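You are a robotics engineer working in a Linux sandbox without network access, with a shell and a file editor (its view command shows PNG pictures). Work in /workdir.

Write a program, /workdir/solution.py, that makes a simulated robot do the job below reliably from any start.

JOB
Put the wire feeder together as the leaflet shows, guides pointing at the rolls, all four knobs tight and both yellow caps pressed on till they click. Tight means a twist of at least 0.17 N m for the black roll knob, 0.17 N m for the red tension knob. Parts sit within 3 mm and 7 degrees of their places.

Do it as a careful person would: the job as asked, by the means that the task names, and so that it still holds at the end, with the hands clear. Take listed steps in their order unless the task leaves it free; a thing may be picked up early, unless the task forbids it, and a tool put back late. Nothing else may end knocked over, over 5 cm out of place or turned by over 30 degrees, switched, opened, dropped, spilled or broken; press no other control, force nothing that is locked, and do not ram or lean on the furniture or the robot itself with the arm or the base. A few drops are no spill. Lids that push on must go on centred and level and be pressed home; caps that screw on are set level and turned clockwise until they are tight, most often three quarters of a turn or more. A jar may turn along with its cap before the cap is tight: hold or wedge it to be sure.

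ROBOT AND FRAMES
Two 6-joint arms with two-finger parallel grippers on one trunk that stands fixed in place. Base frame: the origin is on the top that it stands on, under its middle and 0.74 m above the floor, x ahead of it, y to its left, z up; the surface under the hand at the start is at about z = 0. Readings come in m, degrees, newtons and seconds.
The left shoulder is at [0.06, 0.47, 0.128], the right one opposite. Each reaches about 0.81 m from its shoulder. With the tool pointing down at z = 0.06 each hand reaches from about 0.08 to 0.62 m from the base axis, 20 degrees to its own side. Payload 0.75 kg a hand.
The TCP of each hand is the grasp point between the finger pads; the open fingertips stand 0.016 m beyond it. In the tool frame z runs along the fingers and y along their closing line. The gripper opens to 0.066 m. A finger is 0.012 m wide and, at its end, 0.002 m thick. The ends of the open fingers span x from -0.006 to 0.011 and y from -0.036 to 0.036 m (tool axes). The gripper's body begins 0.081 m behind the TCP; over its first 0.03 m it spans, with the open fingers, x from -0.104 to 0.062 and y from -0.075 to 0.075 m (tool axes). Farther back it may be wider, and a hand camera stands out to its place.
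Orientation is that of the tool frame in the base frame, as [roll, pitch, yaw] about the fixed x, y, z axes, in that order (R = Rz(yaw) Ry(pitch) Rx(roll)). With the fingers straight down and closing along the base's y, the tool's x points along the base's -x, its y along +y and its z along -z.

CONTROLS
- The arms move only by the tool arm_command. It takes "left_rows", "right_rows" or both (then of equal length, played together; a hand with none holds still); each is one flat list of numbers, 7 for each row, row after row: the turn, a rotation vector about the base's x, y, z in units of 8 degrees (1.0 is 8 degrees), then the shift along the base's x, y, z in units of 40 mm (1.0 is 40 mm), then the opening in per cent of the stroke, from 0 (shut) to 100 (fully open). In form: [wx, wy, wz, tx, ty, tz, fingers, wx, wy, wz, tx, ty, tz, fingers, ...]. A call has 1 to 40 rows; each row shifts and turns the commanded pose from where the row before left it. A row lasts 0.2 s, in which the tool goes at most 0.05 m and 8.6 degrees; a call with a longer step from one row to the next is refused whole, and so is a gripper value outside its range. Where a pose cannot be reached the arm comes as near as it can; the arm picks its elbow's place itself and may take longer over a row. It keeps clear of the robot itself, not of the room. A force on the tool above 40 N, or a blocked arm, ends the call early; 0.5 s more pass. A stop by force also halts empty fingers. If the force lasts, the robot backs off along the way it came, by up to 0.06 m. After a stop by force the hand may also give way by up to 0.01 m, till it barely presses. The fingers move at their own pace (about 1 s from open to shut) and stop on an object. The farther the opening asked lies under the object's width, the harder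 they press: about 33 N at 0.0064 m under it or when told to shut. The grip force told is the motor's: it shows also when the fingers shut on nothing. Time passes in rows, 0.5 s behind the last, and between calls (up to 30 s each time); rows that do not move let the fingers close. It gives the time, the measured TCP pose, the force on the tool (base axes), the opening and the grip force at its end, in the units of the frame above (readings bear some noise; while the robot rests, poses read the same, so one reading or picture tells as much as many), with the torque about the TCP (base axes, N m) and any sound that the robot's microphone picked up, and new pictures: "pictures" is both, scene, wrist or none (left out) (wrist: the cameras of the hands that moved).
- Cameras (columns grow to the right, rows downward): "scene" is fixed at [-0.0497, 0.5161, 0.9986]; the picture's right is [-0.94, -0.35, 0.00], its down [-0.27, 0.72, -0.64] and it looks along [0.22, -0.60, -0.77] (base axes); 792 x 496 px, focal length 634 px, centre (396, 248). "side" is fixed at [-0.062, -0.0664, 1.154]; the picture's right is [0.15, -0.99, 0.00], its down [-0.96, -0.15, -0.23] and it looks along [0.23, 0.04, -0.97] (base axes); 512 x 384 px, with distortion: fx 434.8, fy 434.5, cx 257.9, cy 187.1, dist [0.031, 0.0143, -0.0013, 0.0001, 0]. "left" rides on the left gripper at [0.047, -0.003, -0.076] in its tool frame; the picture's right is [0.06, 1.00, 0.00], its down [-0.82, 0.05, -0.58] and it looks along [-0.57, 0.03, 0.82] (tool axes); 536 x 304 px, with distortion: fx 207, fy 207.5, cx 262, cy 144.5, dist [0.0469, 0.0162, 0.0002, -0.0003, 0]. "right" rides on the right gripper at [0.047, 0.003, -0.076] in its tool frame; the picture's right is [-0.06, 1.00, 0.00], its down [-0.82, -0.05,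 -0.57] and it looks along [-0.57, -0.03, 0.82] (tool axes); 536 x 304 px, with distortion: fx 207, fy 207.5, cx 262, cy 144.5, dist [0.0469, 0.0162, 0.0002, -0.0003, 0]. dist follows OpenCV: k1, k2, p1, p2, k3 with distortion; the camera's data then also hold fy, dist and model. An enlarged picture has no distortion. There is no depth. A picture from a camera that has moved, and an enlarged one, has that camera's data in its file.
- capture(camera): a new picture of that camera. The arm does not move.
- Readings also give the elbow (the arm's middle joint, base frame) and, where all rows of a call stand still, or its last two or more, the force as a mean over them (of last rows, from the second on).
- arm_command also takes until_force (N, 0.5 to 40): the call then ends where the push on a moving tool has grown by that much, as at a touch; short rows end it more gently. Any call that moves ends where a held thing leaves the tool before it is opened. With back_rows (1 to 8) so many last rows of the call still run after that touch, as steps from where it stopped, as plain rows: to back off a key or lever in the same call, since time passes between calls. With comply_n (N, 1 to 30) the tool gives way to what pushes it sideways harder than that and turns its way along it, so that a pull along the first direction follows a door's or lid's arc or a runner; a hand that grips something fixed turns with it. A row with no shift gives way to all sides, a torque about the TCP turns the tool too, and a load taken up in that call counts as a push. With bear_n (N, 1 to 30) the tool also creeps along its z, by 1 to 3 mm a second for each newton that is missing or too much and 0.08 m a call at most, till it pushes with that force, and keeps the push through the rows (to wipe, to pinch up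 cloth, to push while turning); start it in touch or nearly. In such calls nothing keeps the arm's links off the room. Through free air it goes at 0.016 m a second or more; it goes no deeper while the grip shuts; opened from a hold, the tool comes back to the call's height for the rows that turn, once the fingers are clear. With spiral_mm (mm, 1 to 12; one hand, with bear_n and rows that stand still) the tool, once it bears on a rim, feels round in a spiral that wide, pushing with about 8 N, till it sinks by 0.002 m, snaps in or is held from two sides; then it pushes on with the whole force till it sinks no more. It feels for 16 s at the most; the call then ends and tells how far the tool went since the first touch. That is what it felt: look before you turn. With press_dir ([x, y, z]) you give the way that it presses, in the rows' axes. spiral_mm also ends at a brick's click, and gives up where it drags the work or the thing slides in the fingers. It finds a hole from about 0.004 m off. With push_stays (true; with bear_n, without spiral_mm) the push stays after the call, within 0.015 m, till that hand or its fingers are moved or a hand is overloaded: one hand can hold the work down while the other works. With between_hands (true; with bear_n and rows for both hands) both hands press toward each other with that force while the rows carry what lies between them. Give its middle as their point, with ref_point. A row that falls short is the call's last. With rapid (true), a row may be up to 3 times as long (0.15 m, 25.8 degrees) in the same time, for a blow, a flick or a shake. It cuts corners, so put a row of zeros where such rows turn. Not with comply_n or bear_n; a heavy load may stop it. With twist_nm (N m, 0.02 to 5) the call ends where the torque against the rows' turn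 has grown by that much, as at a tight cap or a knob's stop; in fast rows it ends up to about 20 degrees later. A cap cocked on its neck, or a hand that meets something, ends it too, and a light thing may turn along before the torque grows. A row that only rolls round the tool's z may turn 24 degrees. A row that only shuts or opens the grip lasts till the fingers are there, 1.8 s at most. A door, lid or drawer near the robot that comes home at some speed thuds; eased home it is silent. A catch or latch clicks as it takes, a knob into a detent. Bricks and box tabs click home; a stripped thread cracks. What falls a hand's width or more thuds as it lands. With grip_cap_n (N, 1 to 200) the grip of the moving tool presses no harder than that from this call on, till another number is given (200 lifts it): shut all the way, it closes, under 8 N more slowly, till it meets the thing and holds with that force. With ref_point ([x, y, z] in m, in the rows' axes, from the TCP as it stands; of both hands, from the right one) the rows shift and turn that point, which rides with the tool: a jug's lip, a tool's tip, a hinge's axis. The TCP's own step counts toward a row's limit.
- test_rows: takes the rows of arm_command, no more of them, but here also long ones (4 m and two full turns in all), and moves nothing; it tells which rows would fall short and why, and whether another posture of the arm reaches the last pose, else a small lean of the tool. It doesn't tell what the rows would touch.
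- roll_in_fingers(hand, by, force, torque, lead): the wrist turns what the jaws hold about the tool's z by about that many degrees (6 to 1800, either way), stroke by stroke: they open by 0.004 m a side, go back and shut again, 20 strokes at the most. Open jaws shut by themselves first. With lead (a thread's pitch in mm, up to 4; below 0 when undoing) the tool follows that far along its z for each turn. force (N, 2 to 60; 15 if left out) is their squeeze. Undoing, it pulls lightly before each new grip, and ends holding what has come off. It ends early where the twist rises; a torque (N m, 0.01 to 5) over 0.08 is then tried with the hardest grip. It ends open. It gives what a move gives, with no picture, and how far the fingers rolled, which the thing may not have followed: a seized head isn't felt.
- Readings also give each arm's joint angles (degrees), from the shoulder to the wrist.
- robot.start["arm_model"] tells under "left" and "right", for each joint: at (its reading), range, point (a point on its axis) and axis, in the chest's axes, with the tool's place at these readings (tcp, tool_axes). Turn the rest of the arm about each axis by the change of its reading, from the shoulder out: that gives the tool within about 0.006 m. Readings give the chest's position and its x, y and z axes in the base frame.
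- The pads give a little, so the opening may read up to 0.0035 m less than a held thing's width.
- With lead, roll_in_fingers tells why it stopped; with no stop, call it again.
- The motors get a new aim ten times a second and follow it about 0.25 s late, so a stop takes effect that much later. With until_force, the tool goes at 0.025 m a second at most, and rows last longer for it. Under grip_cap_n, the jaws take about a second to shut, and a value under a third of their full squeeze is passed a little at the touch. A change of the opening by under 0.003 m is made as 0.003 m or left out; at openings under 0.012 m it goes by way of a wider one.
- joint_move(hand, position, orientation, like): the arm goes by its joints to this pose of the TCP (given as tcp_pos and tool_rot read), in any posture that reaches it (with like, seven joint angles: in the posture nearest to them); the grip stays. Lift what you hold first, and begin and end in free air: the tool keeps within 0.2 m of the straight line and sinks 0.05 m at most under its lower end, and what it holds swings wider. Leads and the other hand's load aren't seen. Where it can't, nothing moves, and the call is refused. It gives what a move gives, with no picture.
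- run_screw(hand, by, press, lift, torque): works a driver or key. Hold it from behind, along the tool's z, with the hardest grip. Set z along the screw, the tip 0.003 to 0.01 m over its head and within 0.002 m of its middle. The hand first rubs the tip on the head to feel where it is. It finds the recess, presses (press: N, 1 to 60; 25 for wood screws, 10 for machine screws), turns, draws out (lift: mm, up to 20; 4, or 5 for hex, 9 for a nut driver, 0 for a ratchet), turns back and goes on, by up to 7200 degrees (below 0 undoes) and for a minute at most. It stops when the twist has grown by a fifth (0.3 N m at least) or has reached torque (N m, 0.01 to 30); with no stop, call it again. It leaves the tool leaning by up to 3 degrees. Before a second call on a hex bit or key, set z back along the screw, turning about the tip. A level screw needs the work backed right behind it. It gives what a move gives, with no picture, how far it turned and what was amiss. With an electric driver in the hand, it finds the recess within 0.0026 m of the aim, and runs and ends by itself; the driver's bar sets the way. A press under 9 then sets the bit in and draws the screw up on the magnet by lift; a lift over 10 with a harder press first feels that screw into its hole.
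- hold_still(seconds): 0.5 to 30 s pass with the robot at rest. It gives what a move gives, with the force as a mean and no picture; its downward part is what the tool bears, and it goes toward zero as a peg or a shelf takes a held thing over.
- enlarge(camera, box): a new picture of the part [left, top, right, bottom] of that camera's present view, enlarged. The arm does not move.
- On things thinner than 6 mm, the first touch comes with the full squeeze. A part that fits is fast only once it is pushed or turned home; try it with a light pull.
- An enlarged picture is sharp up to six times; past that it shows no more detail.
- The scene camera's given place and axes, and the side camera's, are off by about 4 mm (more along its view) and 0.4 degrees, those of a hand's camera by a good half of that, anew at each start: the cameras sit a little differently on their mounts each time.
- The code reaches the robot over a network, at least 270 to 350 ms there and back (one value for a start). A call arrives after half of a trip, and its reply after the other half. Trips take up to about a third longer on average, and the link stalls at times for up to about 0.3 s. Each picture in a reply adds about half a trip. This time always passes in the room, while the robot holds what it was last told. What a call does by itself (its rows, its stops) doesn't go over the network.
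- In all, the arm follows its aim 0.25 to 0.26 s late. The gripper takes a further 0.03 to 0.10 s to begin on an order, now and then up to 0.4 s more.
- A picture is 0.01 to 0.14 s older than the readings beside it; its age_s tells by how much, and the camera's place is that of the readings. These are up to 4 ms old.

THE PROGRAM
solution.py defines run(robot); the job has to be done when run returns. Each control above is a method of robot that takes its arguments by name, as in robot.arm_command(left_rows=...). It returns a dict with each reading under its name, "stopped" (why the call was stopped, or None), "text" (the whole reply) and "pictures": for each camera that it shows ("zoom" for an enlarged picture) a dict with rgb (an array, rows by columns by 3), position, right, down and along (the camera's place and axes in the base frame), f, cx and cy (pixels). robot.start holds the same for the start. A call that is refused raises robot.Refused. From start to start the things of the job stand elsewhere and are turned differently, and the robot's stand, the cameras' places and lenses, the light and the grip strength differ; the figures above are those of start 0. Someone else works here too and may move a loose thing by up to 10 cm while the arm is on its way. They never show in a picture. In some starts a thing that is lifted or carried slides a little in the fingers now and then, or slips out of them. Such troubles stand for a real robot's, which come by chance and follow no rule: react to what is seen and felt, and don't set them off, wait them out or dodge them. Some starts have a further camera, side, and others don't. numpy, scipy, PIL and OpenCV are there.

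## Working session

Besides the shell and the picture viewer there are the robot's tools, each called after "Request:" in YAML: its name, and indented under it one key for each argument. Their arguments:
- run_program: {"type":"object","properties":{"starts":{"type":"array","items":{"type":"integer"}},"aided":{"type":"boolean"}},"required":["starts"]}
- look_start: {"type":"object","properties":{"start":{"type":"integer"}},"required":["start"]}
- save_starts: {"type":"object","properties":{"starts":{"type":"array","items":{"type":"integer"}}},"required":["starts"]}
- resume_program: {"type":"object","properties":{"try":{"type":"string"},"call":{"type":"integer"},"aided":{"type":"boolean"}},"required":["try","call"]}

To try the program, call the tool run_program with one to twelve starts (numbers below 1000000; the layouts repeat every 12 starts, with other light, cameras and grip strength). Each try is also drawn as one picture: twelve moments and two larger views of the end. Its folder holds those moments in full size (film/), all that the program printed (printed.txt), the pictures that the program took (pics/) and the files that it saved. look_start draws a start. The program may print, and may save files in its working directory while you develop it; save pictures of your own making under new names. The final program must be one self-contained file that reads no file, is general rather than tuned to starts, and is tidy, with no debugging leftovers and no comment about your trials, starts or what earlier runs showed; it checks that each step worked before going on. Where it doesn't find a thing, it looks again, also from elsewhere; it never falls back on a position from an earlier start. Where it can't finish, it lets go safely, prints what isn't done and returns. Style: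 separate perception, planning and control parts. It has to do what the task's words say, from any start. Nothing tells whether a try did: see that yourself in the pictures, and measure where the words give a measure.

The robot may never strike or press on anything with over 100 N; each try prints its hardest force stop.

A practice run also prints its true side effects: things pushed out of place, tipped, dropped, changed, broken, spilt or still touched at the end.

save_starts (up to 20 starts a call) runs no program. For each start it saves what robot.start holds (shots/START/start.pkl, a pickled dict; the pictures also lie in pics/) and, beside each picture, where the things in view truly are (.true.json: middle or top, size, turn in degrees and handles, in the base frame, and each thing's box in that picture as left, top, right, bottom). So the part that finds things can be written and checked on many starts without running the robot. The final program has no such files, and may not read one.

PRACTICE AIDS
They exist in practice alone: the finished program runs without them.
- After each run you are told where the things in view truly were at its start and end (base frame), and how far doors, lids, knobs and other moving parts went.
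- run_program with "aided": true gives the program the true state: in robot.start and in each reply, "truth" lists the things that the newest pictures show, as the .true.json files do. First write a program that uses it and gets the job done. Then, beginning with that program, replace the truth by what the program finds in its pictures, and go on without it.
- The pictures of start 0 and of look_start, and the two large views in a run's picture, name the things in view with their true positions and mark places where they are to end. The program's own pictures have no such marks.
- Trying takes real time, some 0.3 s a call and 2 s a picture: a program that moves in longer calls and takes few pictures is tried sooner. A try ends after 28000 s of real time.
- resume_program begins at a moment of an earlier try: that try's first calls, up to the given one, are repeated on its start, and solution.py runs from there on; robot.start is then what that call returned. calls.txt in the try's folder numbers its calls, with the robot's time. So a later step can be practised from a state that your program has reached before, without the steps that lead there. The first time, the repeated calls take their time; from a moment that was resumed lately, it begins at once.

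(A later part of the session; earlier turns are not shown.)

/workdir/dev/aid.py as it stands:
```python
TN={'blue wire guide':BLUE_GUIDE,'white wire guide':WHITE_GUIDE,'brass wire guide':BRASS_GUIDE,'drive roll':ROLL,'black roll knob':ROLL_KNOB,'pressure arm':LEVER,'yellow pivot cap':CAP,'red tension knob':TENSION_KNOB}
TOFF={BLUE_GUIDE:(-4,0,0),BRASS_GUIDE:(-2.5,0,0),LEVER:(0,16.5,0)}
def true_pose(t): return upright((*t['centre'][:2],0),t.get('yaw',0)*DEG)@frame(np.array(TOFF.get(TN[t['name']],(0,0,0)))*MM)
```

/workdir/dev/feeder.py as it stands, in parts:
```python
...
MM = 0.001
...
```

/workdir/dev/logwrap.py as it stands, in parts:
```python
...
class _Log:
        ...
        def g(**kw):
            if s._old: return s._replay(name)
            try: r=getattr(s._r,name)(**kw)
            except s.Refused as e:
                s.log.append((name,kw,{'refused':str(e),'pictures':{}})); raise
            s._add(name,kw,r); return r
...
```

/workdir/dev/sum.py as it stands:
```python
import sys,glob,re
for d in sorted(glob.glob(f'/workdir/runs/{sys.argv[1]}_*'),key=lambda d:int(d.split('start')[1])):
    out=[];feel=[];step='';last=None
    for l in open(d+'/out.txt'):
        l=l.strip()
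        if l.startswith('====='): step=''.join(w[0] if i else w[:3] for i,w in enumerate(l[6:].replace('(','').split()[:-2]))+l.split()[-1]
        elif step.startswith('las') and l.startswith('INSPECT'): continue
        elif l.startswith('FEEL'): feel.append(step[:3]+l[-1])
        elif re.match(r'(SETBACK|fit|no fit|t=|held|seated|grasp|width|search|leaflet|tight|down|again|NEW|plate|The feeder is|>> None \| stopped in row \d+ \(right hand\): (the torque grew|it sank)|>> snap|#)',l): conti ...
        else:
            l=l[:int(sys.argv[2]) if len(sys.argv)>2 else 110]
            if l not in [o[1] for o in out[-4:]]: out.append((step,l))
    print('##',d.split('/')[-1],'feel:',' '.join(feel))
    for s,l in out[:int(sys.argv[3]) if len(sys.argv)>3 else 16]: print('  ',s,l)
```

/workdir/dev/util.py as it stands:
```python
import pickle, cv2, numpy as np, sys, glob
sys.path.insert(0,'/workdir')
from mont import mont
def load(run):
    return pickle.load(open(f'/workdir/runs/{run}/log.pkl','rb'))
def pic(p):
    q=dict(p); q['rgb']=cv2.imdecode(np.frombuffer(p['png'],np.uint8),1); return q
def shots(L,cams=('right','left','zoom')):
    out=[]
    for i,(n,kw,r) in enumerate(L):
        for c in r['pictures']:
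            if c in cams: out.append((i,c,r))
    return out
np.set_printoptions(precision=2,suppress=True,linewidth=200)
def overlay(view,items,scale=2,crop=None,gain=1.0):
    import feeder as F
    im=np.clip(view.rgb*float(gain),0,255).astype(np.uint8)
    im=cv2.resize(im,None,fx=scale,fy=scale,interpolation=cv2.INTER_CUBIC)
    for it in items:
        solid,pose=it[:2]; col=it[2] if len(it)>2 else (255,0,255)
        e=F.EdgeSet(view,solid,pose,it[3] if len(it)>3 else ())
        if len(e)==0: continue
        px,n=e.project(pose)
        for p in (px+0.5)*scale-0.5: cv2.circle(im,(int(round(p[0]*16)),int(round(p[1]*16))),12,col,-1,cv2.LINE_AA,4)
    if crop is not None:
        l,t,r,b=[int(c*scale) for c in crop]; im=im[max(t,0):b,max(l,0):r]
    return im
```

Request:
run_program:
  starts: [108,111,110,103,112,113,114,115,116,117]
  aided: true

```text
start 108: the program ran to its end; ended at 1280 s after 687 calls; force stops 0; side effects: none; picture: runs/021_start108/film.png
truly, at the start (base frame, m): blue wire guide middle [0.105, -0.026, 0.015], turned 4.0 degrees; white wire guide middle [0.278, -0.018, 0.015], turned -138.0 degrees; brass wire guide middle [0.373, -0.097, 0.015], turned -128.0 degrees; drive roll middle [0.108, 0.111, 0.007], turned -129.0 degrees; pressure arm middle [0.25, -0.394, 0.012], turned -123.0 degrees; drive roll middle [0.276, 0.113, 0.007], turned 174.0 degrees; pressure arm middle [0.111, -0.181, 0.012], turned -45.0 degrees; black roll knob middle [0.4, -0.007, 0.009], turned -164.0 degrees; red tension knob middle [0.169, -0.375, 0.016], turned -176.0 degrees; yellow pivot cap middle [0.257, -0.491, 0.008], turned -100.0 degrees; black roll knob middle [0.296, 0.062, 0.009], turned -92.0 degrees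; red tension knob middle [0.34, -0.372, 0.016], turned -142.0 degrees; yellow pivot cap middle [0.396, -0.406, 0.008], turned -100.0 degrees; leaflet middle [0.559, 0.34, 0.133], turned -90.0 degrees; brass retaining cap middle [0.31, 0.49, 0.016], turned -90.0 degrees; copper nozzle middle [0.22, 0.49, 0.023], turned -90.0 degrees
truly, at the end (base frame, m): blue wire guide middle [0.27, -0.08, 0.042], turned -90.0 degrees; white wire guide middle [0.27, -0.17, 0.042], turned -90.0 degrees; brass wire guide middle [0.27, -0.261, 0.042], turned 90.0 degrees; drive roll middle [0.25, -0.125, 0.048], turned 179.0 degrees; pressure arm middle [0.299, -0.215, 0.047], turned -90.0 degrees; drive roll middle [0.25, -0.215, 0.048], turned 180.0 degrees; pressure arm middle [0.3, -0.124, 0.047], turned -91.0 degrees; black roll knob middle [0.25, -0.215, 0.064], turned -170.0 degrees; red tension knob middle [0.316, -0.241, 0.069], turned 171.0 degrees; yellow pivot cap middle [0.316, -0.151, 0.061], turned -39.0 degrees; black roll knob middle [0.25, -0.125, 0.064], turned -109.0 degrees; red tension knob middle [0.316, -0.099, 0.069], turned -113.0 degrees; yellow pivot cap middle [0.316, -0.189, 0.061], turned -82.0 degrees; brass retaining cap middle [0.31, 0.49, 0.016], turned -90.0 degrees; copper nozzle middle [0.22, 0.49, 0.023], turned -90.0 degrees; new electrode middle [0.335, 0.25, 0.022], turned -90.0 degrees
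real time 1496 cpu 53 calls 688

start 111: the program ran to its end; ended at 1100 s after 564 calls; force stops 0; side effects: none; picture: runs/021_start111/film.png
truly, at the start (base frame, m): blue wire guide middle [0.15, -0.065, 0.015], turned 15.0 degrees; white wire guide middle [0.251, 0.048, 0.015], turned -100.0 degrees; brass wire guide middle [0.369, 0.003, 0.015], turned -121.0 degrees; drive roll middle [0.102, 0.084, 0.007], turned 4.0 degrees; pressure arm middle [0.245, -0.41, 0.012], turned -176.0 degrees; drive roll middle [0.194, 0.096, 0.007], turned 62.0 degrees; pressure arm middle [0.438, -0.095, 0.012], turned 12.0 degrees; black roll knob middle [0.329, 0.067, 0.009], turned -37.0 degrees; red tension knob middle [0.089, -0.243, 0.016], turned 154.0 degrees; yellow pivot cap middle [0.483, -0.301, 0.008], turned -74.0 degrees; black roll knob middle [0.447, 0.082, 0.009], turned 11.0 degrees; red tension knob middle [0.432, -0.286, 0.016], turned 38.0 degrees; yellow pivot cap middle [0.34, -0.334, 0.008], turned 131.0 degrees; brass retaining cap middle [0.31, 0.49, 0.016], turned -90.0 degrees; copper nozzle middle [0.22, 0.49, 0.023], turned -90.0 degrees; leaflet middle [0.559, 0.34, 0.133], turned -90.0 degrees
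truly, at the end (base frame, m): blue wire guide middle [0.27, -0.08, 0.042], turned -90.0 degrees; white wire guide middle [0.27, -0.17, 0.042], turned -90.0 degrees; brass wire guide middle [0.27, -0.261, 0.042], turned 90.0 degrees; drive roll middle [0.25, -0.215, 0.048], turned -90.0 degrees; pressure arm middle [0.299, -0.125, 0.047], turned -90.0 degrees; drive roll middle [0.25, -0.125, 0.048], turned -2.0 degrees; pressure arm middle [0.299, -0.215, 0.047], turned -90.0 degrees; black roll knob middle [0.25, -0.125, 0.064], turned -109.0 degrees; red tension knob middle [0.316, -0.099, 0.069], turned 110.0 degrees; yellow pivot cap middle [0.316, -0.151, 0.061], turned -59.0 degrees; black roll knob middle [0.25, -0.215, 0.064], turned -75.0 degrees; red tension knob middle [0.316, -0.241, 0.069], turned 24.0 degrees; yellow pivot cap middle [0.316, -0.189, 0.061], turned 148.0 degrees; brass retaining cap middle [0.31, 0.49, 0.016], turned -90.0 degrees; copper nozzle middle [0.22, 0.49, 0.023], turned -90.0 degrees; new electrode middle [0.335, 0.25, 0.022], turned -90.0 degrees
real time 1347 cpu 59 calls 565

start 110: the program ran to its end; ended at 1200 s after 628 calls; force stops 0; side effects: none; picture: runs/021_start110/film.png
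truly, at the start (base frame, m): blue wire guide middle [0.284, 0.108, 0.015], turned 100.0 degrees; white wire guide middle [0.202, -0.001, 0.015], turned -63.0 degrees; brass wire guide middle [0.42, -0.095, 0.015], turned 76.0 degrees; drive roll middle [0.202, 0.096, 0.007], turned 178.0 degrees; pressure arm middle [0.135, -0.327, 0.012], turned 43.0 degrees; drive roll middle [0.387, 0.076, 0.007], turned -79.0 degrees; pressure arm middle [0.417, -0.344, 0.012], turned 122.0 degrees; black roll knob middle [0.381, 0.004, 0.009], turned -61.0 degrees; red tension knob middle [0.269, -0.353, 0.016], turned 16.0 degrees; yellow pivot cap middle [0.333, -0.423, 0.008], turned 135.0 degrees; black roll knob middle [0.416, 0.18, 0.009], turned -52.0 degrees; red tension knob middle [0.247, -0.423, 0.016], turned -77.0 degrees; yellow pivot cap middle [0.45, -0.428, 0.008], turned 27.0 degrees; brass retaining cap middle [0.31, 0.49, 0.016], turned -90.0 degrees; leaflet middle [0.559, 0.34, 0.133], turned -90.0 degrees; copper nozzle middle [0.22, 0.49, 0.023], turned -90.0 degrees
truly, at the end (base frame, m): blue wire guide middle [0.27, -0.08, 0.042], turned -90.0 degrees; white wire guide middle [0.27, -0.17, 0.042], turned -90.0 degrees; brass wire guide middle [0.27, -0.261, 0.042], turned 89.0 degrees; drive roll middle [0.25, -0.125, 0.048], turned 179.0 degrees; pressure arm middle [0.3, -0.215, 0.047], turned -90.0 degrees; drive roll middle [0.25, -0.215, 0.048], turned -180.0 degrees; pressure arm middle [0.299, -0.125, 0.047], turned -90.0 degrees; black roll knob middle [0.25, -0.125, 0.064], turned -101.0 degrees; red tension knob middle [0.316, -0.099, 0.069], turned 13.0 degrees; yellow pivot cap middle [0.316, -0.189, 0.061], turned -180.0 degrees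; black roll knob middle [0.25, -0.215, 0.064], turned 166.0 degrees; red tension knob middle [0.316, -0.241, 0.069], turned -49.0 degrees; yellow pivot cap middle [0.316, -0.151, 0.061], turned 72.0 degrees; brass retaining cap middle [0.31, 0.49, 0.016], turned -90.0 degrees; copper nozzle middle [0.22, 0.49, 0.023], turned -90.0 degrees; new electrode middle [0.335, 0.25, 0.022], turned -90.0 degrees
real time 1438 cpu 75 calls 629

start 103: the program ran to its end; ended at 1130 s after 576 calls; force stops 0; side effects: none; picture: runs/021_start103/film.png
truly, at the start (base frame, m): blue wire guide middle [0.11, -0.17, 0.015], turned -16.0 degrees; white wire guide middle [0.206, -0.093, 0.015], turned 85.0 degrees; brass wire guide middle [0.281, -0.048, 0.015], turned -14.0 degrees; drive roll middle [0.115, 0.083, 0.007], turned -19.0 degrees; pressure arm middle [0.253, -0.394, 0.012], turned -172.0 degrees; drive roll middle [0.273, 0.008, 0.007], turned 59.0 degrees; pressure arm middle [0.137, -0.251, 0.012], turned -27.0 degrees; black roll knob middle [0.368, -0.037, 0.009], turned -77.0 degrees; red tension knob middle [-0.002, -0.324, 0.016], turned 28.0 degrees; yellow pivot cap middle [0.266, -0.523, 0.008], turned -109.0 degrees; black roll knob middle [0.387, 0.076, 0.009], turned 20.0 degrees; red tension knob middle [0.368, -0.529, 0.016], turned 37.0 degrees; yellow pivot cap middle [0.379, -0.38, 0.008], turned 164.0 degrees; brass retaining cap middle [0.31, 0.44, 0.016], turned -90.0 degrees; leaflet middle [0.559, 0.29, 0.133], turned -90.0 degrees; copper nozzle middle [0.22, 0.44, 0.023], turned -90.0 degrees
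truly, at the end (base frame, m): blue wire guide middle [0.27, -0.13, 0.042], turned -90.0 degrees; white wire guide middle [0.27, -0.22, 0.042], turned 90.0 degrees; brass wire guide middle [0.27, -0.311, 0.042], turned 90.0 degrees; drive roll middle [0.25, -0.265, 0.048], turned 0.0 degrees; pressure arm middle [0.299, -0.266, 0.047], turned -90.0 degrees; drive roll middle [0.25, -0.175, 0.048], turned -1.0 degrees; pressure arm middle [0.3, -0.175, 0.047], turned -90.0 degrees; black roll knob middle [0.25, -0.175, 0.064], turned -90.0 degrees; red tension knob middle [0.316, -0.291, 0.069], turned -76.0 degrees; yellow pivot cap middle [0.316, -0.201, 0.061], turned -48.0 degrees; black roll knob middle [0.25, -0.265, 0.064], turned 63.0 degrees; red tension knob middle [0.316, -0.149, 0.069], turned 68.0 degrees; yellow pivot cap middle [0.316, -0.239, 0.061], turned -180.0 degrees; brass retaining cap middle [0.31, 0.44, 0.016], turned -90.0 degrees; copper nozzle middle [0.22, 0.44, 0.023], turned -90.0 degrees; leaflet middle [0.559, 0.29, 0.133], turned -90.0 degrees
real time 1330 cpu 70 calls 577

start 112: the program ran to its end; ended at 1144 s after 567 calls; force stops 0; side effects: none; picture: runs/021_start112/film.png
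truly, at the start (base frame, m): blue wire guide middle [0.092, -0.038, 0.015], turned 65.0 degrees; white wire guide middle [0.396, -0.024, 0.015], turned 110.0 degrees; brass wire guide middle [0.457, -0.005, 0.015], turned -6.0 degrees; drive roll middle [0.105, 0.111, 0.007], turned -126.0 degrees; pressure arm middle [0.179, -0.205, 0.012], turned 72.0 degrees; drive roll middle [0.26, 0.113, 0.007], turned -126.0 degrees; pressure arm middle [0.435, -0.273, 0.012], turned -35.0 degrees; black roll knob middle [0.352, 0.09, 0.009], turned 19.0 degrees; red tension knob middle [0.22, -0.337, 0.016], turned -89.0 degrees; yellow pivot cap middle [0.242, -0.438, 0.008], turned -114.0 degrees; black roll knob middle [0.283, 0.045, 0.009], turned -26.0 degrees; red tension knob middle [0.381, -0.455, 0.016], turned 71.0 degrees; yellow pivot cap middle [0.29, -0.411, 0.008], turned 81.0 degrees; brass retaining cap middle [0.31, 0.49, 0.016], turned -90.0 degrees; copper nozzle middle [0.22, 0.49, 0.023], turned -90.0 degrees; leaflet middle [0.559, 0.34, 0.133], turned -90.0 degrees
truly, at the end (base frame, m): blue wire guide middle [0.27, -0.08, 0.042], turned -90.0 degrees; white wire guide middle [0.27, -0.17, 0.042], turned 90.0 degrees; brass wire guide middle [0.27, -0.262, 0.042], turned 90.0 degrees; drive roll middle [0.25, -0.125, 0.048], turned 180.0 degrees; pressure arm middle [0.3, -0.125, 0.047], turned -90.0 degrees; drive roll middle [0.25, -0.215, 0.048], turned -90.0 degrees; pressure arm middle [0.3, -0.215, 0.047], turned -90.0 degrees; black roll knob middle [0.25, -0.215, 0.064], turned -69.0 degrees; red tension knob middle [0.316, -0.241, 0.069], turned -104.0 degrees; yellow pivot cap middle [0.316, -0.189, 0.061], turned -69.0 degrees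; black roll knob middle [0.25, -0.125, 0.064], turned -44.0 degrees; red tension knob middle [0.316, -0.099, 0.069], turned 96.0 degrees; yellow pivot cap middle [0.316, -0.151, 0.061], turned 124.0 degrees; brass retaining cap middle [0.31, 0.49, 0.016], turned -90.0 degrees; copper nozzle middle [0.22, 0.49, 0.023], turned -90.0 degrees; new electrode middle [0.335, 0.25, 0.022], turned -90.0 degrees
real time 1330 cpu 60 calls 568

start 113: the program ran to its end; ended at 1331 s after 698 calls; force stops 0; side effects: none; picture: runs/021_start113/film.png
truly, at the start (base frame, m): blue wire guide middle [0.186, -0.079, 0.015], turned -115.0 degrees; white wire guide middle [0.128, -0.081, 0.015], turned 116.0 degrees; brass wire guide middle [0.389, -0.079, 0.015], turned -95.0 degrees; drive roll middle [0.14, 0.123, 0.007], turned 25.0 degrees; pressure arm middle [0.22, -0.383, 0.012], turned -163.0 degrees; drive roll middle [0.365, 0.003, 0.007], turned -96.0 degrees; pressure arm middle [0.027, -0.278, 0.012], turned -105.0 degrees; black roll knob middle [0.305, 0.014, 0.009], turned -78.0 degrees; red tension knob middle [0.203, -0.483, 0.016], turned 169.0 degrees; yellow pivot cap middle [0.357, -0.34, 0.008], turned -30.0 degrees; black roll knob middle [0.421, 0.102, 0.009], turned 3.0 degrees; red tension knob middle [0.253, -0.479, 0.016], turned 18.0 degrees; yellow pivot cap middle [0.312, -0.335, 0.008], turned -179.0 degrees; brass retaining cap middle [0.31, 0.49, 0.016], turned -90.0 degrees; leaflet middle [0.559, 0.34, 0.133], turned -90.0 degrees; copper nozzle middle [0.22, 0.49, 0.023], turned -90.0 degrees
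truly, at the end (base frame, m): blue wire guide middle [0.27, -0.08, 0.042], turned -90.0 degrees; white wire guide middle [0.27, -0.17, 0.042], turned 90.0 degrees; brass wire guide middle [0.27, -0.261, 0.042], turned 90.0 degrees; drive roll middle [0.25, -0.125, 0.048], turned -1.0 degrees; pressure arm middle [0.299, -0.215, 0.047], turned -91.0 degrees; drive roll middle [0.25, -0.215, 0.048], turned 0.0 degrees; pressure arm middle [0.299, -0.124, 0.047], turned -91.0 degrees; black roll knob middle [0.25, -0.125, 0.064], turned -143.0 degrees; red tension knob middle [0.316, -0.241, 0.069], turned -160.0 degrees; yellow pivot cap middle [0.316, -0.151, 0.061], turned 16.0 degrees; black roll knob middle [0.25, -0.215, 0.064], turned -10.0 degrees; red tension knob middle [0.316, -0.099, 0.069], turned 79.0 degrees; yellow pivot cap middle [0.316, -0.189, 0.061], turned -177.0 degrees; brass retaining cap middle [0.31, 0.49, 0.016], turned -90.0 degrees; copper nozzle middle [0.22, 0.49, 0.023], turned -90.0 degrees; new electrode middle [0.335, 0.25, 0.022], turned -90.0 degrees
real time 1617 cpu 75 calls 699

start 114: the program ran to its end; ended at 1311 s after 648 calls; force stops 0; side effects: none; picture: runs/021_start114/film.png
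truly, at the start (base frame, m): blue wire guide middle [0.097, 0.046, 0.015], turned -63.0 degrees; white wire guide middle [0.302, -0.039, 0.015], turned -152.0 degrees; brass wire guide middle [0.403, -0.025, 0.015], turned -63.0 degrees; drive roll middle [0.216, 0.126, 0.007], turned -82.0 degrees; pressure arm middle [0.125, -0.235, 0.012], turned 173.0 degrees; drive roll middle [0.281, 0.125, 0.007], turned -60.0 degrees; pressure arm middle [0.023, -0.323, 0.012], turned -37.0 degrees; black roll knob middle [0.326, 0.022, 0.009], turned -124.0 degrees; red tension knob middle [0.369, -0.368, 0.016], turned -34.0 degrees; yellow pivot cap middle [0.253, -0.483, 0.008], turned 53.0 degrees; black roll knob middle [0.394, 0.118, 0.009], turned -75.0 degrees; red tension knob middle [0.268, -0.426, 0.016], turned -30.0 degrees; yellow pivot cap middle [0.295, -0.376, 0.008], turned -135.0 degrees; brass retaining cap middle [0.31, 0.49, 0.016], turned -90.0 degrees; leaflet middle [0.559, 0.34, 0.133], turned -90.0 degrees; copper nozzle middle [0.22, 0.49, 0.023], turned -90.0 degrees
truly, at the end (base frame, m): blue wire guide middle [0.27, -0.08, 0.042], turned -90.0 degrees; white wire guide middle [0.27, -0.17, 0.042], turned -90.0 degrees; brass wire guide middle [0.27, -0.262, 0.042], turned 90.0 degrees; drive roll middle [0.25, -0.125, 0.048], turned -92.0 degrees; pressure arm middle [0.299, -0.125, 0.047], turned -89.0 degrees; drive roll middle [0.25, -0.215, 0.048], turned 90.0 degrees; pressure arm middle [0.3, -0.215, 0.047], turned -89.0 degrees; black roll knob middle [0.25, -0.125, 0.064], turned 153.0 degrees; red tension knob middle [0.316, -0.099, 0.069], turned -23.0 degrees; yellow pivot cap middle [0.316, -0.151, 0.061], turned 112.0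 degrees; black roll knob middle [0.25, -0.215, 0.064], turned -157.0 degrees; red tension knob middle [0.316, -0.241, 0.069], turned 14.0 degrees; yellow pivot cap middle [0.316, -0.189, 0.061], turned -90.0 degrees; brass retaining cap middle [0.31, 0.49, 0.016], turned -90.0 degrees; copper nozzle middle [0.22, 0.49, 0.023], turned -90.0 degrees; new electrode middle [0.335, 0.25, 0.022], turned -90.0 degrees
real time 1548 cpu 75 calls 649

start 115: the program ran to its end; ended at 1146 s after 566 calls; force stops 0; side effects: none; picture: runs/021_start115/film.png
truly, at the start (base frame, m): blue wire guide middle [0.11, -0.17, 0.015], turned -16.0 degrees; white wire guide middle [0.206, -0.093, 0.015], turned 85.0 degrees; brass wire guide middle [0.281, -0.048, 0.015], turned -14.0 degrees; drive roll middle [0.115, 0.083, 0.007], turned -19.0 degrees; pressure arm middle [0.253, -0.394, 0.012], turned -172.0 degrees; drive roll middle [0.273, 0.008, 0.007], turned 59.0 degrees; pressure arm middle [0.137, -0.251, 0.012], turned -27.0 degrees; black roll knob middle [0.368, -0.037, 0.009], turned -77.0 degrees; red tension knob middle [-0.002, -0.324, 0.016], turned 28.0 degrees; yellow pivot cap middle [0.266, -0.523, 0.008], turned -109.0 degrees; black roll knob middle [0.387, 0.076, 0.009], turned 20.0 degrees; red tension knob middle [0.368, -0.529, 0.016], turned 37.0 degrees; yellow pivot cap middle [0.379, -0.38, 0.008], turned 164.0 degrees; brass retaining cap middle [0.31, 0.44, 0.016], turned -90.0 degrees; leaflet middle [0.559, 0.29, 0.133], turned -90.0 degrees; copper nozzle middle [0.22, 0.44, 0.023], turned -90.0 degrees
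truly, at the end (base frame, m): blue wire guide middle [0.27, -0.13, 0.042], turned -90.0 degrees; white wire guide middle [0.27, -0.22, 0.042], turned 90.0 degrees; brass wire guide middle [0.27, -0.312, 0.042], turned 90.0 degrees; drive roll middle [0.25, -0.265, 0.048], turned -1.0 degrees; pressure arm middle [0.299, -0.265, 0.047], turned -90.0 degrees; drive roll middle [0.25, -0.175, 0.048], turned -1.0 degrees; pressure arm middle [0.3, -0.174, 0.047], turned -90.0 degrees; black roll knob middle [0.25, -0.175, 0.064], turned -76.0 degrees; red tension knob middle [0.316, -0.291, 0.069], turned -76.0 degrees; yellow pivot cap middle [0.316, -0.201, 0.061], turned -49.0 degrees; black roll knob middle [0.25, -0.265, 0.064], turned 110.0 degrees; red tension knob middle [0.316, -0.149, 0.069], turned 84.0 degrees; yellow pivot cap middle [0.316, -0.239, 0.061], turned 179.0 degrees; brass retaining cap middle [0.31, 0.44, 0.016], turned -90.0 degrees; copper nozzle middle [0.22, 0.44, 0.023], turned -90.0 degrees; leaflet middle [0.559, 0.29, 0.133], turned -90.0 degrees
real time 1352 cpu 70 calls 567

start 116: the program ran to its end; ended at 1248 s after 623 calls; force stops 0; side effects: none; picture: runs/021_start116/film.png
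truly, at the start (base frame, m): blue wire guide middle [0.191, -0.056, 0.015], turned 88.0 degrees; white wire guide middle [0.252, -0.014, 0.015], turned 139.0 degrees; brass wire guide middle [0.315, 0.071, 0.015], turned 80.0 degrees; drive roll middle [0.204, 0.073, 0.007], turned -92.0 degrees; pressure arm middle [0.171, -0.146, 0.012], turned 77.0 degrees; drive roll middle [0.374, 0.094, 0.007], turned 25.0 degrees; pressure arm middle [0.208, -0.371, 0.012], turned -102.0 degrees; black roll knob middle [0.378, -0.092, 0.009], turned -113.0 degrees; red tension knob middle [0.279, -0.379, 0.016], turned -138.0 degrees; yellow pivot cap middle [0.274, -0.481, 0.008], turned 123.0 degrees; black roll knob middle [0.475, 0.087, 0.009], turned 18.0 degrees; red tension knob middle [0.362, -0.336, 0.016], turned 109.0 degrees; yellow pivot cap middle [0.34, -0.467, 0.008], turned 100.0 degrees; leaflet middle [0.559, 0.34, 0.133], turned -90.0 degrees; brass retaining cap middle [0.31, 0.49, 0.016], turned -90.0 degrees; copper nozzle middle [0.22, 0.49, 0.023], turned -90.0 degrees
truly, at the end (base frame, m): blue wire guide middle [0.27, -0.08, 0.042], turned -90.0 degrees; white wire guide middle [0.27, -0.17, 0.042], turned 90.0 degrees; brass wire guide middle [0.27, -0.262, 0.042], turned 90.0 degrees; drive roll middle [0.25, -0.125, 0.048], turned -89.0 degrees; pressure arm middle [0.3, -0.125, 0.047], turned -91.0 degrees; drive roll middle [0.25, -0.215, 0.048], turned -91.0 degrees; pressure arm middle [0.3, -0.215, 0.047], turned -90.0 degrees; black roll knob middle [0.25, -0.125, 0.064], turned -95.0 degrees; red tension knob middle [0.316, -0.099, 0.069], turned -129.0 degrees; yellow pivot cap middle [0.316, -0.189, 0.061], turned 168.0 degrees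; black roll knob middle [0.25, -0.215, 0.064], turned -68.0 degrees; red tension knob middle [0.316, -0.241, 0.069], turned 96.0 degrees; yellow pivot cap middle [0.316, -0.151, 0.061], turned 147.0 degrees; brass retaining cap middle [0.31, 0.49, 0.016], turned -90.0 degrees; copper nozzle middle [0.22, 0.49, 0.023], turned -90.0 degrees; new electrode middle [0.335, 0.25, 0.022], turned -90.0 degrees
real time 1471 cpu 85 calls 624

start 117: the program ran to its end; ended at 1160 s after 581 calls; force stops 0; side effects: none; picture: runs/021_start117/film.png
truly, at the start (base frame, m): blue wire guide middle [0.249, 0.011, 0.015], turned -110.0 degrees; white wire guide middle [0.293, 0.014, 0.015], turned -101.0 degrees; brass wire guide middle [0.188, -0.064, 0.015], turned -66.0 degrees; drive roll middle [0.19, 0.063, 0.007], turned -82.0 degrees; pressure arm middle [0.428, -0.368, 0.012], turned 90.0 degrees; drive roll middle [0.257, 0.112, 0.007], turned -146.0 degrees; pressure arm middle [0.257, -0.381, 0.012], turned -144.0 degrees; black roll knob middle [0.386, 0.152, 0.009], turned 177.0 degrees; red tension knob middle [0.161, -0.364, 0.016], turned -155.0 degrees; yellow pivot cap middle [0.265, -0.474, 0.008], turned -111.0 degrees; black roll knob middle [0.374, 0.003, 0.009], turned -109.0 degrees; red tension knob middle [0.354, -0.431, 0.016], turned -121.0 degrees; yellow pivot cap middle [0.429, -0.465, 0.008], turned -143.0 degrees; leaflet middle [0.559, 0.34, 0.133], turned -90.0 degrees; brass retaining cap middle [0.31, 0.49, 0.016], turned -90.0 degrees; copper nozzle middle [0.22, 0.49, 0.023], turned -90.0 degrees
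truly, at the end (base frame, m): blue wire guide middle [0.27, -0.08, 0.042], turned -90.0 degrees; white wire guide middle [0.27, -0.17, 0.042], turned -90.0 degrees; brass wire guide middle [0.27, -0.262, 0.042], turned 90.0 degrees; drive roll middle [0.25, -0.125, 0.048], turned -90.0 degrees; pressure arm middle [0.3, -0.125, 0.047], turned -90.0 degrees; drive roll middle [0.25, -0.215, 0.048], turned 89.0 degrees; pressure arm middle [0.299, -0.215, 0.047], turned -90.0 degrees; black roll knob middle [0.25, -0.215, 0.064], turned 70.0 degrees; red tension knob middle [0.316, -0.241, 0.069], turned 156.0 degrees; yellow pivot cap middle [0.316, -0.151, 0.061], turned -66.0 degrees; black roll knob middle [0.25, -0.125, 0.064], turned -131.0 degrees; red tension knob middle [0.316, -0.099, 0.069], turned -104.0 degrees; yellow pivot cap middle [0.316, -0.189, 0.061], turned -82.0 degrees; brass retaining cap middle [0.31, 0.49, 0.016], turned -90.0 degrees; copper nozzle middle [0.22, 0.49, 0.023], turned -90.0 degrees; new electrode middle [0.335, 0.25, 0.022], turned -90.0 degrees
real time 1437 cpu 62 calls 582
```

```bash
cd /workdir && cp tmp/solution_020.py solution.py && python3 dev/sum.py 021 150 22; grep -h "stroke\|tight" runs/021_start108/out.txt | cut -c1-170 | head -60
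```

```text
## 021_start103 feel: 
   whigm43 set down at [ 135. -130.    0.] 0.0
   blarkos214 set down at [270. -10.   0.] 0.0
## 021_start108 feel: pre0
   whigm32 ASIDE [0. 9. 0.]
   blarkis111 not tight [0.12, 0.1, 0.13, 0.19, 0.2, 0.24, 0.17, 0.21, 0.25, 0.25, 0.22, 0.13, 0.04, 0.12, 0.17, 0.14, 0.26, 0.22, 0.17, 0.26]
   blarkis111 not tight [0.17, 0.18, 0.04, 0.08, 0.11]
   blarkos246 not tight [0.19, 0.19, 0.13, 0.1, 0.02, 0.05]
   redtkis431 not tight [0.16, 0.13, 0.15, 0.23, 0.25, 0.18, 0.23, 0.25, 0.25, 0.23, 0.2, 0.2, 0.11, 0.14, 0.18, 0.21, 0.27, 0.21, 0.16, 0.25]
   redtkos557 not tight [0.18, 0.24, 0.31, 0.31, 0.23, 0.11, 0.12, 0.08]
## 021_start110 feel: 
   bragos74 FORGET black roll knob [ 424.3 -336.8    9. ]
   driros113 set down at [ 105.  -160.    -0.3] 0.0
   blarkos232 set down at [195.  20.   0.] 0.0
   preaos365 FORGET pressure arm [ 129.8 -326.3   11.5]
   preaos365 GONE
   redtkos513 >> None | stopped in row 6 (right hand): the held thing left the tool; the commanded pose is now the measured one
   redtkos513 red tension knob (outlet side): the part has slipped out of the fingers
## 021_start111 feel: blu0 dri0 bla0
   blarkos206 set down at [195.  20.   0.] 0.0
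## 021_start112 feel: pre0 pre1
   bragos52 set down at [  73.7 -177.2    0. ] 0.0
   blarkos206 set down at [195.  20.   0.] 0.0
## 021_start113 feel: pre0
   blugis19 set down at [ 122.  -261.6    0. ] 0.0
   blarkis127 FORGET black roll knob [284.8  25.4   9. ]
   blarkis127 GONE
   blarkis127 not tight [0.23, 0.26, 0.29, 0.22, 0.18, 0.26, 0.22, 0.31, 0.22, 0.24, 0.11, 0.18, 0.19, 0.24, 0.19, 0.26, 0.14, 0.22, 0.29, 0.24]
   blarkos257 set down at [ 105. -160.    0.] 0.0
   blarkos257 >> None | stopped in row 15 (right hand): the held thing left the tool; the commanded pose is now the measured one
   redtkis440 not tight [0.2, 0.27, 0.27, 0.23, 0.18, 0.25, 0.28, 0.23, 0.19, 0.15, 0.15, 0.18, 0.27, 0.28, 0.23, 0.2, 0.24, 0.29, 0.25, 0.19]
   redtkos565 not tight [0.21, 0.2, 0.27, 0.15, 0.22, 0.24, 0.25, 0.24, 0.15, 0.12, 0.05, 0.17, 0.16, 0.19, 0.21, 0.18, 0.19, 0.21, 0.19, 0.2]
## 021_start114 feel: blu0 bra0 pre0 pre0
    FORGET black roll knob [214.  122.4   9. ]
   whigm39 ASIDE [4.5 7.8 0. ]
   whigm39 set down at [195.  20.   0.] 0.0
   driros117 set down at [195.   20.   -0.3] 0.0
   blarkis156 COCKED
   preaos389 set down at [  -6.6 -250.4    0. ] 0.0
## 021_start115 feel: blu0
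    FORGET white guide [ 166.  -245.3   14.9]
    FORGET black roll knob [249.3 147.2   9. ]
   whigm41 set down at [ 135. -130.    0.] 0.0
   blarkos211 set down at [270. -10.   0.] 0.0
## 021_start116 feel: 
   blugis21 set down at [  47.  -193.4    0. ] 0.0
   whigm57 ASIDE [0. 9. 0.]
   driros114 set down at [ 135.  -250.    -0.3] 0.0
   blarkos237 NO GRASP [458.7 104.1   9. ] 0.0 inf
   blarkos237 HELP [458.7 104.1   9. ] call 237
   blarkos237 ROUTE TIGHT [-9, -2, -3, -4, -4, 0, 0]
   blarkos237 set down at [195.  20.   0.] 0.0
## 021_start117 feel: bra0 bla0
   bragos53 set down at [ 133.7 -142.8    0. ] 0.0
   blarkos215 set down at [195.  20.   0.] 0.0
   t=273.2 stroke 162 0.02 0.0242 8.4
   t=289.6 stroke 162 0.01 0.0226 7.6
   t=307.7 stroke 162 0.02 0.0226 0.3
   t=322.0 stroke 162 0.05 0.0226 -1.5
   t=337.5 stroke 163 0.06 0.0227 0.2
   t=351.8 stroke 162 0.04 0.0227 0.0
   t=365.5 stroke 96 -0.18 0.0227 0.6
   not tight [0.12, 0.1, 0.13, 0.19, 0.2, 0.24, 0.17, 0.21, 0.25, 0.25, 0.22, 0.13, 0.04, 0.12, 0.17, 0.14, 0.26, 0.22, 0.17, 0.26]
   t=409.3 stroke -158 -0.07 0.0242 2.1
   not tight [0.17, 0.18, 0.04, 0.08, 0.11]
   t=436.1 stroke -156 -0.1 0.0244 0.0
   tight 9 [0.05, 0.26, 0.12, 0.22, 0.25, 0.25, 0.17, 0.29, 0.18, 0.32, 0.38]
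   t=506.4 stroke 161 0.0 0.0226 4.9
   t=523.2 stroke 160 0.02 0.0226 1.7
   t=540.8 stroke 161 0.02 0.0228 1.2
   t=557.9 stroke 162 0.0 0.0228 5.4
   t=574.2 stroke 160 0.02 0.0227 6.7
   t=593.0 stroke 162 0.02 0.0239 4.4
   t=606.3 stroke 105 -0.13 0.0226 -5.0
   not tight [0.19, 0.19, 0.13, 0.1, 0.02, 0.05]
   t=638.8 stroke -158 -0.1 0.0228 -0.2
   tight 8 [0.28, 0.27, 0.23, 0.13, 0.3, 0.17, 0.2, 0.26, 0.16, 0.22, 0.25, 0.26, 0.31, 0.38]
   t=865.5 stroke 161 0.06 0.0227 4.2
   t=883.1 stroke 162 0.02 0.0239 3.8
   t=901.0 stroke 161 0.04 0.024 6.4
   t=919.2 stroke 162 0.02 0.0239 4.0
   t=937.3 stroke 162 0.01 0.0242 4.3
   t=954.0 stroke 161 0.04 0.0241 3.6
   t=972.0 stroke 160 0.16 0.0242 -0.2
   not tight [0.16, 0.13, 0.15, 0.23, 0.25, 0.18, 0.23, 0.25, 0.25, 0.23, 0.2, 0.2, 0.11, 0.14, 0.18, 0.21, 0.27, 0.21, 0.16, 0.25]
   t=1021.4 stroke -151 -0.16 0.0229 -1.1
   tight 8 [0.21, 0.13, 0.13, 0.06, 0.08, 0.16, 0.34, 0.32]
   t=1087.8 stroke 162 -0.02 0.0232 8.0
   t=1104.6 stroke 161 -0.05 0.0227 9.9
   t=1124.8 stroke 161 0.02 0.023 5.1
   t=1141.9 stroke 161 0.0 0.0239 3.7
   t=1157.1 stroke 161 0.01 0.0241 6.1
   t=1175.8 stroke 161 0.01 0.0242 0.7
   t=1191.6 stroke 89 -0.08 0.0221 1.9
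   not tight [0.18, 0.24, 0.31, 0.31, 0.23, 0.11, 0.12, 0.08]
   t=1227.3 stroke -154 -0.12 0.024 2.6
   tight 8 [0.21, 0.22, 0.25, 0.27, 0.07, 0.34, 0.16, 0.17, 0.32, 0.42]
```

```bash
cd /workdir && cat dev/rd.py; cat dev/data.py; ls dev; cat > dev/t21.py <<'E'
from data import *
import sys
for d in sorted(glob.glob('/workdir/runs/02[1]_*')+glob.glob('/workdir/runs/01[89]_*')):
    run=d.split('/')[-1]; L=load(run); g=[];tw=[];free=[];w=[]
    for name,kw,r in L:
        rows=kw.get('right_rows')
        if rows and len(rows)==7 and rows[6]==0 and abs(np.linalg.norm(rows[:3])-.5)<.01: g.append(r['right_grip_force']); tw.append(r['right_ft_torque'][2]); w.append(r['right_grip_width'])
    if g: print(run,len(g),'grip',np.round(np.percentile(g,[5,50,95]),1),'w',np.round(np.percentile(w,[5,50,95])/MM,1),'twist',np.round(np.percentile(tw,[10,50,90,100]),2).tolist())
E
cd dev && python3 t21.py
```

```text
"""rd.py RUN a b [name]: readings"""
from util import *
L=load(sys.argv[1]); np.set_printoptions(precision=1)
for i in range(int(sys.argv[2]),min(len(L),int(sys.argv[3]))):
    n,kw,r=L[i]
    if 'refused' in r: print(i,r['refused']); continue
    s='left' if 'left_rows' in kw or kw.get('camera')=='left' else 'right'
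    if n=='capture':
        if len(sys.argv)>4: print(i,'pic',[(t['centre'],t['yaw'],t['tilt']) for t in r.get('truth',[]) if sys.argv[4] in t['name']])
    else: print(i,len(kw[s+'_rows'])//7,np.array(r[s+'_tcp_pos'])*1e3,np.delete(r[s+'_joint angles'],2),r[s+'_ft_force'],r[s+'_grip_width'],(r['stopped'] or '')[:70],r.get('heard') or '')
"""Labelled hand views: for each run, the views without a held part, with the true loose parts in the calibration's frame."""
from util import *
import feeder as F, os
from feeder import *
exec(open('/workdir/dev/aid.py').read())
def runs(): return [d.split('/')[-2] for d in sorted(glob.glob('/workdir/runs/*/views.pkl'))]
def views(run,held=False):
    V=pickle.load(open(f'/workdir/runs/{run}/views.pkl','rb')); L=load(run); lay=int(run.split('start')[1])%12
    true_plate=upright((.27,-.22 if lay==7 else -.17,.035),-90*DEG)
    for d in V:
        if bool(d['held'])!=held or d['call']>=len(L) or 'right' not in L[d['call']][2]['pictures']: continue
        r=L[d['call']][2]; v=View(pic(r['pictures']['right'])); v.leave_out(finger_shapes(d['opening']),d['mount']); v.pose=d['pose']
        v.marks=Colours(v).marks
        T=d['plate']@inverse(true_plate)
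        c=Calibration(Chain(L[0][2],'right'),d['mount']); c.begin(d['plate']); b=Bench(c); b.leaflets=V[-1]['leaflets']; b.fitted=[LEAFLET_STEPS[i] for i in d['fitted']]
        parts=[Part(TN[t['name']],T@true_pose(t)) for t in r['truth'] if t['name'] in TN and t['centre'][2]<.03 and t.get('tilt',0)<20]
        yield d,v,b,parts,r
aid.py
armerr0.py
armerr1.py
build.py
cmdtrack.py
colplot.py
colstat.py
data.py
drop.py
e1.py
e14.py
e15.py
e16.py
e17.py
e18.py
e19.py
e2.py
e3.py
e4.py
e5.py
e6.py
ed.py
exp.py
feeder.py
fing.py
fing2.py
fric.py
hv.py
jumps.py
lag.py
lag2.py
lag3.py
layouts.py
lever1.py
lk.py
logwrap.py
map.py
mk.py
mover.py
offline.py
parts0.py
plan_test.py
plate0.py
plate1.py
plate2.py
rd.py
replay.py
scan1.py
scan2.py
seat1.py
seat2.py
seatstat.py
seg.py
shapecal.py
show.py
slide.py
slide2.py
spot1.py
spot2.py
spot3.py
stub.py
sum.py
t1.py
t10.py
t11.py
t12.py
t13.py
t14.py
t15.py
t16.py
t17.py
t18.py
t19.py
t2.py
t20.py
t3.py
t4.py
t5.py
t6.py
t7.py
t8.py
t9.py
track.py
util.py
vv.py
world.py
018_start27 26 grip [30.6 31.1 31.6] w [22.4 22.7 23.4] twist [0.12, 0.24, 0.36, 0.42]
018_start35 44 grip [23.5 24.1 24.4] w [22.4 23.6 24.1] twist [0.18, 0.24, 0.35, 0.45]
018_start36 22 grip [32.7 33.  33.6] w [22.2 22.2 23.8] twist [0.14, 0.26, 0.41, 0.43]
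018_start37 19 grip [32.6 33.1 33.5] w [22.5 23.7 23.9] twist [0.13, 0.26, 0.41, 0.47]
018_start38 25 grip [32.5 32.9 33.4] w [22.4 23.6 24. ] twist [0.14, 0.25, 0.39, 0.43]
018_start41 28 grip [32.6 33.  33.5] w [22.5 23.6 24. ] twist [0.14, 0.27, 0.37, 0.58]
018_start42 16 grip [32.6 32.9 33.3] w [22.2 22.6 23.8] twist [0.16, 0.26, 0.36, 0.37]
018_start54 16 grip [31.5 31.9 32.4] w [22.6 22.9 23.8] twist [0.18, 0.3, 0.44, 0.5]
018_start56 26 grip [23.5 23.9 24.4] w [22.3 23.4 24. ] twist [0.08, 0.25, 0.36, 0.46]
018_start66 16 grip [27.6 28.  28.5] w [22.3 22.5 22.7] twist [0.16, 0.28, 0.4, 0.4]
018_start68 24 grip [32.6 33.  33.6] w [23.2 23.6 23.9] twist [0.17, 0.28, 0.41, 0.45]
018_start78 53 grip [23.6 24.  24.6] w [22.5 23.5 23.9] twist [0.13, 0.24, 0.38, 0.51]
019_start25 14 grip [32.6 32.9 33.2] w [22.4 23.6 23.8] twist [0.2, 0.34, 0.4, 0.44]
019_start26 10 grip [26.7 27.  27.6] w [23.6 23.7 23.8] twist [0.16, 0.27, 0.34, 0.36]
019_start29 21 grip [32.5 32.9 33.4] w [22.3 23.  23.8] twist [0.06, 0.2, 0.36, 0.43]
019_start31 44 grip [22.5 23.  23.4] w [22.3 23.8 24.1] twist [0.09, 0.23, 0.34, 0.36]
019_start33 34 grip [32.4 32.9 33.5] w [22.2 22.9 24. ] twist [0.04, 0.2, 0.38, 0.47]
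019_start45 14 grip [24.7 25.1 25.4] w [22.3 23.6 23.9] twist [0.1, 0.32, 0.38, 0.5]
019_start46 14 grip [30.7 30.8 31.5] w [22.2 23.  23.8] twist [0.12, 0.24, 0.37, 0.4]
019_start48 10 grip [30.5 30.8 31.4] w [22.6 22.9 23.9] twist [0.14, 0.3, 0.54, 0.65]
019_start51 12 grip [32.6 33.  33.7] w [22.6 22.6 23.7] twist [0.14, 0.3, 0.34, 0.43]
021_start103 17 grip [23.6 24.  24.4] w [22.2 22.6 22.9] twist [0.12, 0.26, 0.37, 0.45]
021_start108 102 grip [19.5 20.  20.4] w [22.3 23.8 24.1] twist [0.1, 0.2, 0.31, 0.42]
021_start110 35 grip [29.5 30.  30.5] w [22.3 23.6 23.9] twist [0.13, 0.22, 0.37, 0.46]
021_start111 20 grip [27.6 27.9 28.3] w [22.3 23.6 23.9] twist [0.19, 0.27, 0.37, 0.4]
021_start112 13 grip [32.5 33.  33.3] w [22.3 23.4 23.8] twist [0.22, 0.35, 0.43, 0.48]
021_start113 109 grip [21.5 22.  22.4] w [23.6 24.  24. ] twist [0.15, 0.22, 0.3, 0.46]
021_start114 28 grip [32.7 33.  33.4] w [22.2 22.8 23.8] twist [0.14, 0.22, 0.4, 0.47]
021_start115 17 grip [24.6 24.9 25.4] w [23.5 23.5 23.9] twist [0.24, 0.31, 0.39, 0.4]
021_start116 23 grip [30.7 31.1 31.4] w [22.3 22.6 23.8] twist [0.07, 0.21, 0.35, 0.37]
021_start117 17 grip [32.6 32.9 33.4] w [22.2 22.4 23.5] twist [0.14, 0.26, 0.39, 0.4]
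```

```bash
cd /workdir/dev && head -c 1500 t15.py; echo ----; head -c 600 t14.py; echo ----; head -c 600 t13.py; echo; python3 - <<'E'
from data import *
L=load('021_start108')
for i,(n,kw,r) in enumerate(L):
    if 118<i<250:
        T=[t for t in r.get('truth',[]) if t['name']=='black roll knob' and t['centre'][2]>.03]
        if n=='capture': print(i,T)
print(L[160][2]['text'])
E
```

```text
from util import *
rows=pickle.load(open('/workdir/tmp/tight.pkl','rb')); cache={}
for r in sorted(rows,key=lambda r:r[2]):
    if r[2] not in cache: cache={r[2]:load(r[2])}
    L=cache[r[2]]; tot=0; i=r[3]; started=False; gf=0; first=None
    while True:
        i+=1; n,kw,q=L[i]
        if n=='capture':
            if started: break
            continue
        prev=next(L[j][2] for j in range(i-1,0,-1) if L[j][0]!='capture')
        if 'twist_nm' in kw:
            if not started: first=(prev['right_ft_force'][2],q['right_ft_force'][2])
            started=True
        if started and kw['right_rows'][-1]==0 and 'grip_cap_n' not in kw:
            tot+=q['right_joint angles'][6]-prev['right_joint angles'][6]; gf=q['right_grip_force']
    if r[1]>36 or r[7] or r[6].count(',')>8: print(r[2],r[0][:3],'knob',int(r[1]),'wrist',round(tot-2160),'grip',gf,'firstload',first,r[7],r[6][:100])
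----
from data import *
import re
rows=[]
for run in [r for r in runs() if r>='013']:
    L=load(run); ls=open(f'/workdir/runs/{run}/out.txt').read().splitlines(); lay=int(run.split('start')[1])%12
    heads=[(k,l) for k,l in enumerate(ls) if l.startswith('=====')]
    for (k,l),(k2,l2) in zip(heads,heads[1:]):
        t=[x for x in ls[k:k2] if x.startswith('   tight')]
        if not t: continue
        a,b=int(l.split()[-1]),int(l2.split()[-1]); name=l[6:].split(' (')[0]; inlet='inlet' in l
        seat=np.array((.25,-.125 if inlet else -.215) if 'black' in name else (.316,-.099 if inlet else -.2----
import pickle,numpy as np
from collections import Counter
np.set_printoptions(precision=2,suppress=True,linewidth=200)
rows=sum((pickle.load(open(f'/workdir/tmp/again{i}.pkl','rb')) for i in (0,1)),[])
T=[r for r in rows if r[3]=='true']; G=[r for r in rows if r[3]=='ghost']; print(len(T),len(G))
def pick(a,ws,wsh,bonus,uselast=True):
    m=a[:,1]+ws*a[:,2]+wsh*a[:,0]; m[1]+=bonus if uselast else -9
    return a[m.argmax()]
def good(q): return q[3]<6 and q[4]<15
for ws,wsh,bonus,ul in ((1,.3,0,False),(1,.3,0,True),(1,.3,.1,True),(1.5,.3,0,True),(1.5,.6,0,True),(2,.6,0,True),(2,1,0,True),(2,.6,
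119 [{'name': 'black roll knob', 'centre': [0.295, 0.059, 0.047], 'size': [0.025, 0.025, 0.018], 'yaw': -93.0, 'tilt': 0, 'foot_top_z': [0.038, 0.056]}]
121 [{'name': 'black roll knob', 'centre': [0.249, -0.121, 0.123], 'size': [0.025, 0.025, 0.018], 'yaw': -92.0, 'tilt': 1, 'foot_top_z': [0.114, 0.132]}]
126 [{'name': 'black roll knob', 'centre': [0.25, -0.125, 0.07], 'size': [0.025, 0.025, 0.018], 'yaw': -93.0, 'tilt': 0, 'foot_top_z': [0.061, 0.079]}]
246 [{'name': 'black roll knob', 'centre': [0.25, -0.125, 0.064], 'size': [0.025, 0.025, 0.018], 'yaw': -109.0, 'tilt': 0, 'foot_top_z': [0.055, 0.073]}]
248 [{'name': 'black roll knob', 'centre': [0.25, -0.125, 0.064], 'size': [0.025, 0.025, 0.018], 'yaw': -109.0, 'tilt': 0, 'foot_top_z': [0.055, 0.073]}]
t: 333.6
left_tcp_pos: [0.2966, 0.4706, 0.2834]
left_tool_rot: [179.8, 0.5, 179.8]
left_ft_force: [-0.9, 0.0, -0.7]
left_mean force: [-0.12, 0.02, -0.08]
left_ft_torque: [0.0, -0.01, -0.01]
left_grip_width: 0.066
left_grip_force: 0.0
left_joint angles: [0.0, -22.5, 0.0, 101.9, -0.2, 100.2, -0.2]
left_elbow: [-0.0001, 0.4701, 0.428]
right_tcp_pos: [0.2491, -0.125, 0.0743]
right_tool_rot: [178.9, 0.1, 44.1]
right_ft_force: [-1.6, -2.2, 3.6]
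right_mean force: [-0.55, -0.66, 2.55]
right_ft_torque: [0.11, 0.04, -0.03]
right_grip_width: 0.0235
right_grip_force: 13.9
right_joint angles: [61.8, 13.1, 0.0, 103.1, -1.1, 64.2, -161.9]
right_elbow: [0.1201, -0.3589, 0.4069]
right joints allow a turn about the tool's z of: [330.0, -10.0]
chest position: [-0.0002, 0.0001, 0.1279]
chest axes: [[1.0, 0.0, 0.0], [0.0, 1.0, 0.0], [0.0, 0.0, 1.0]]
```

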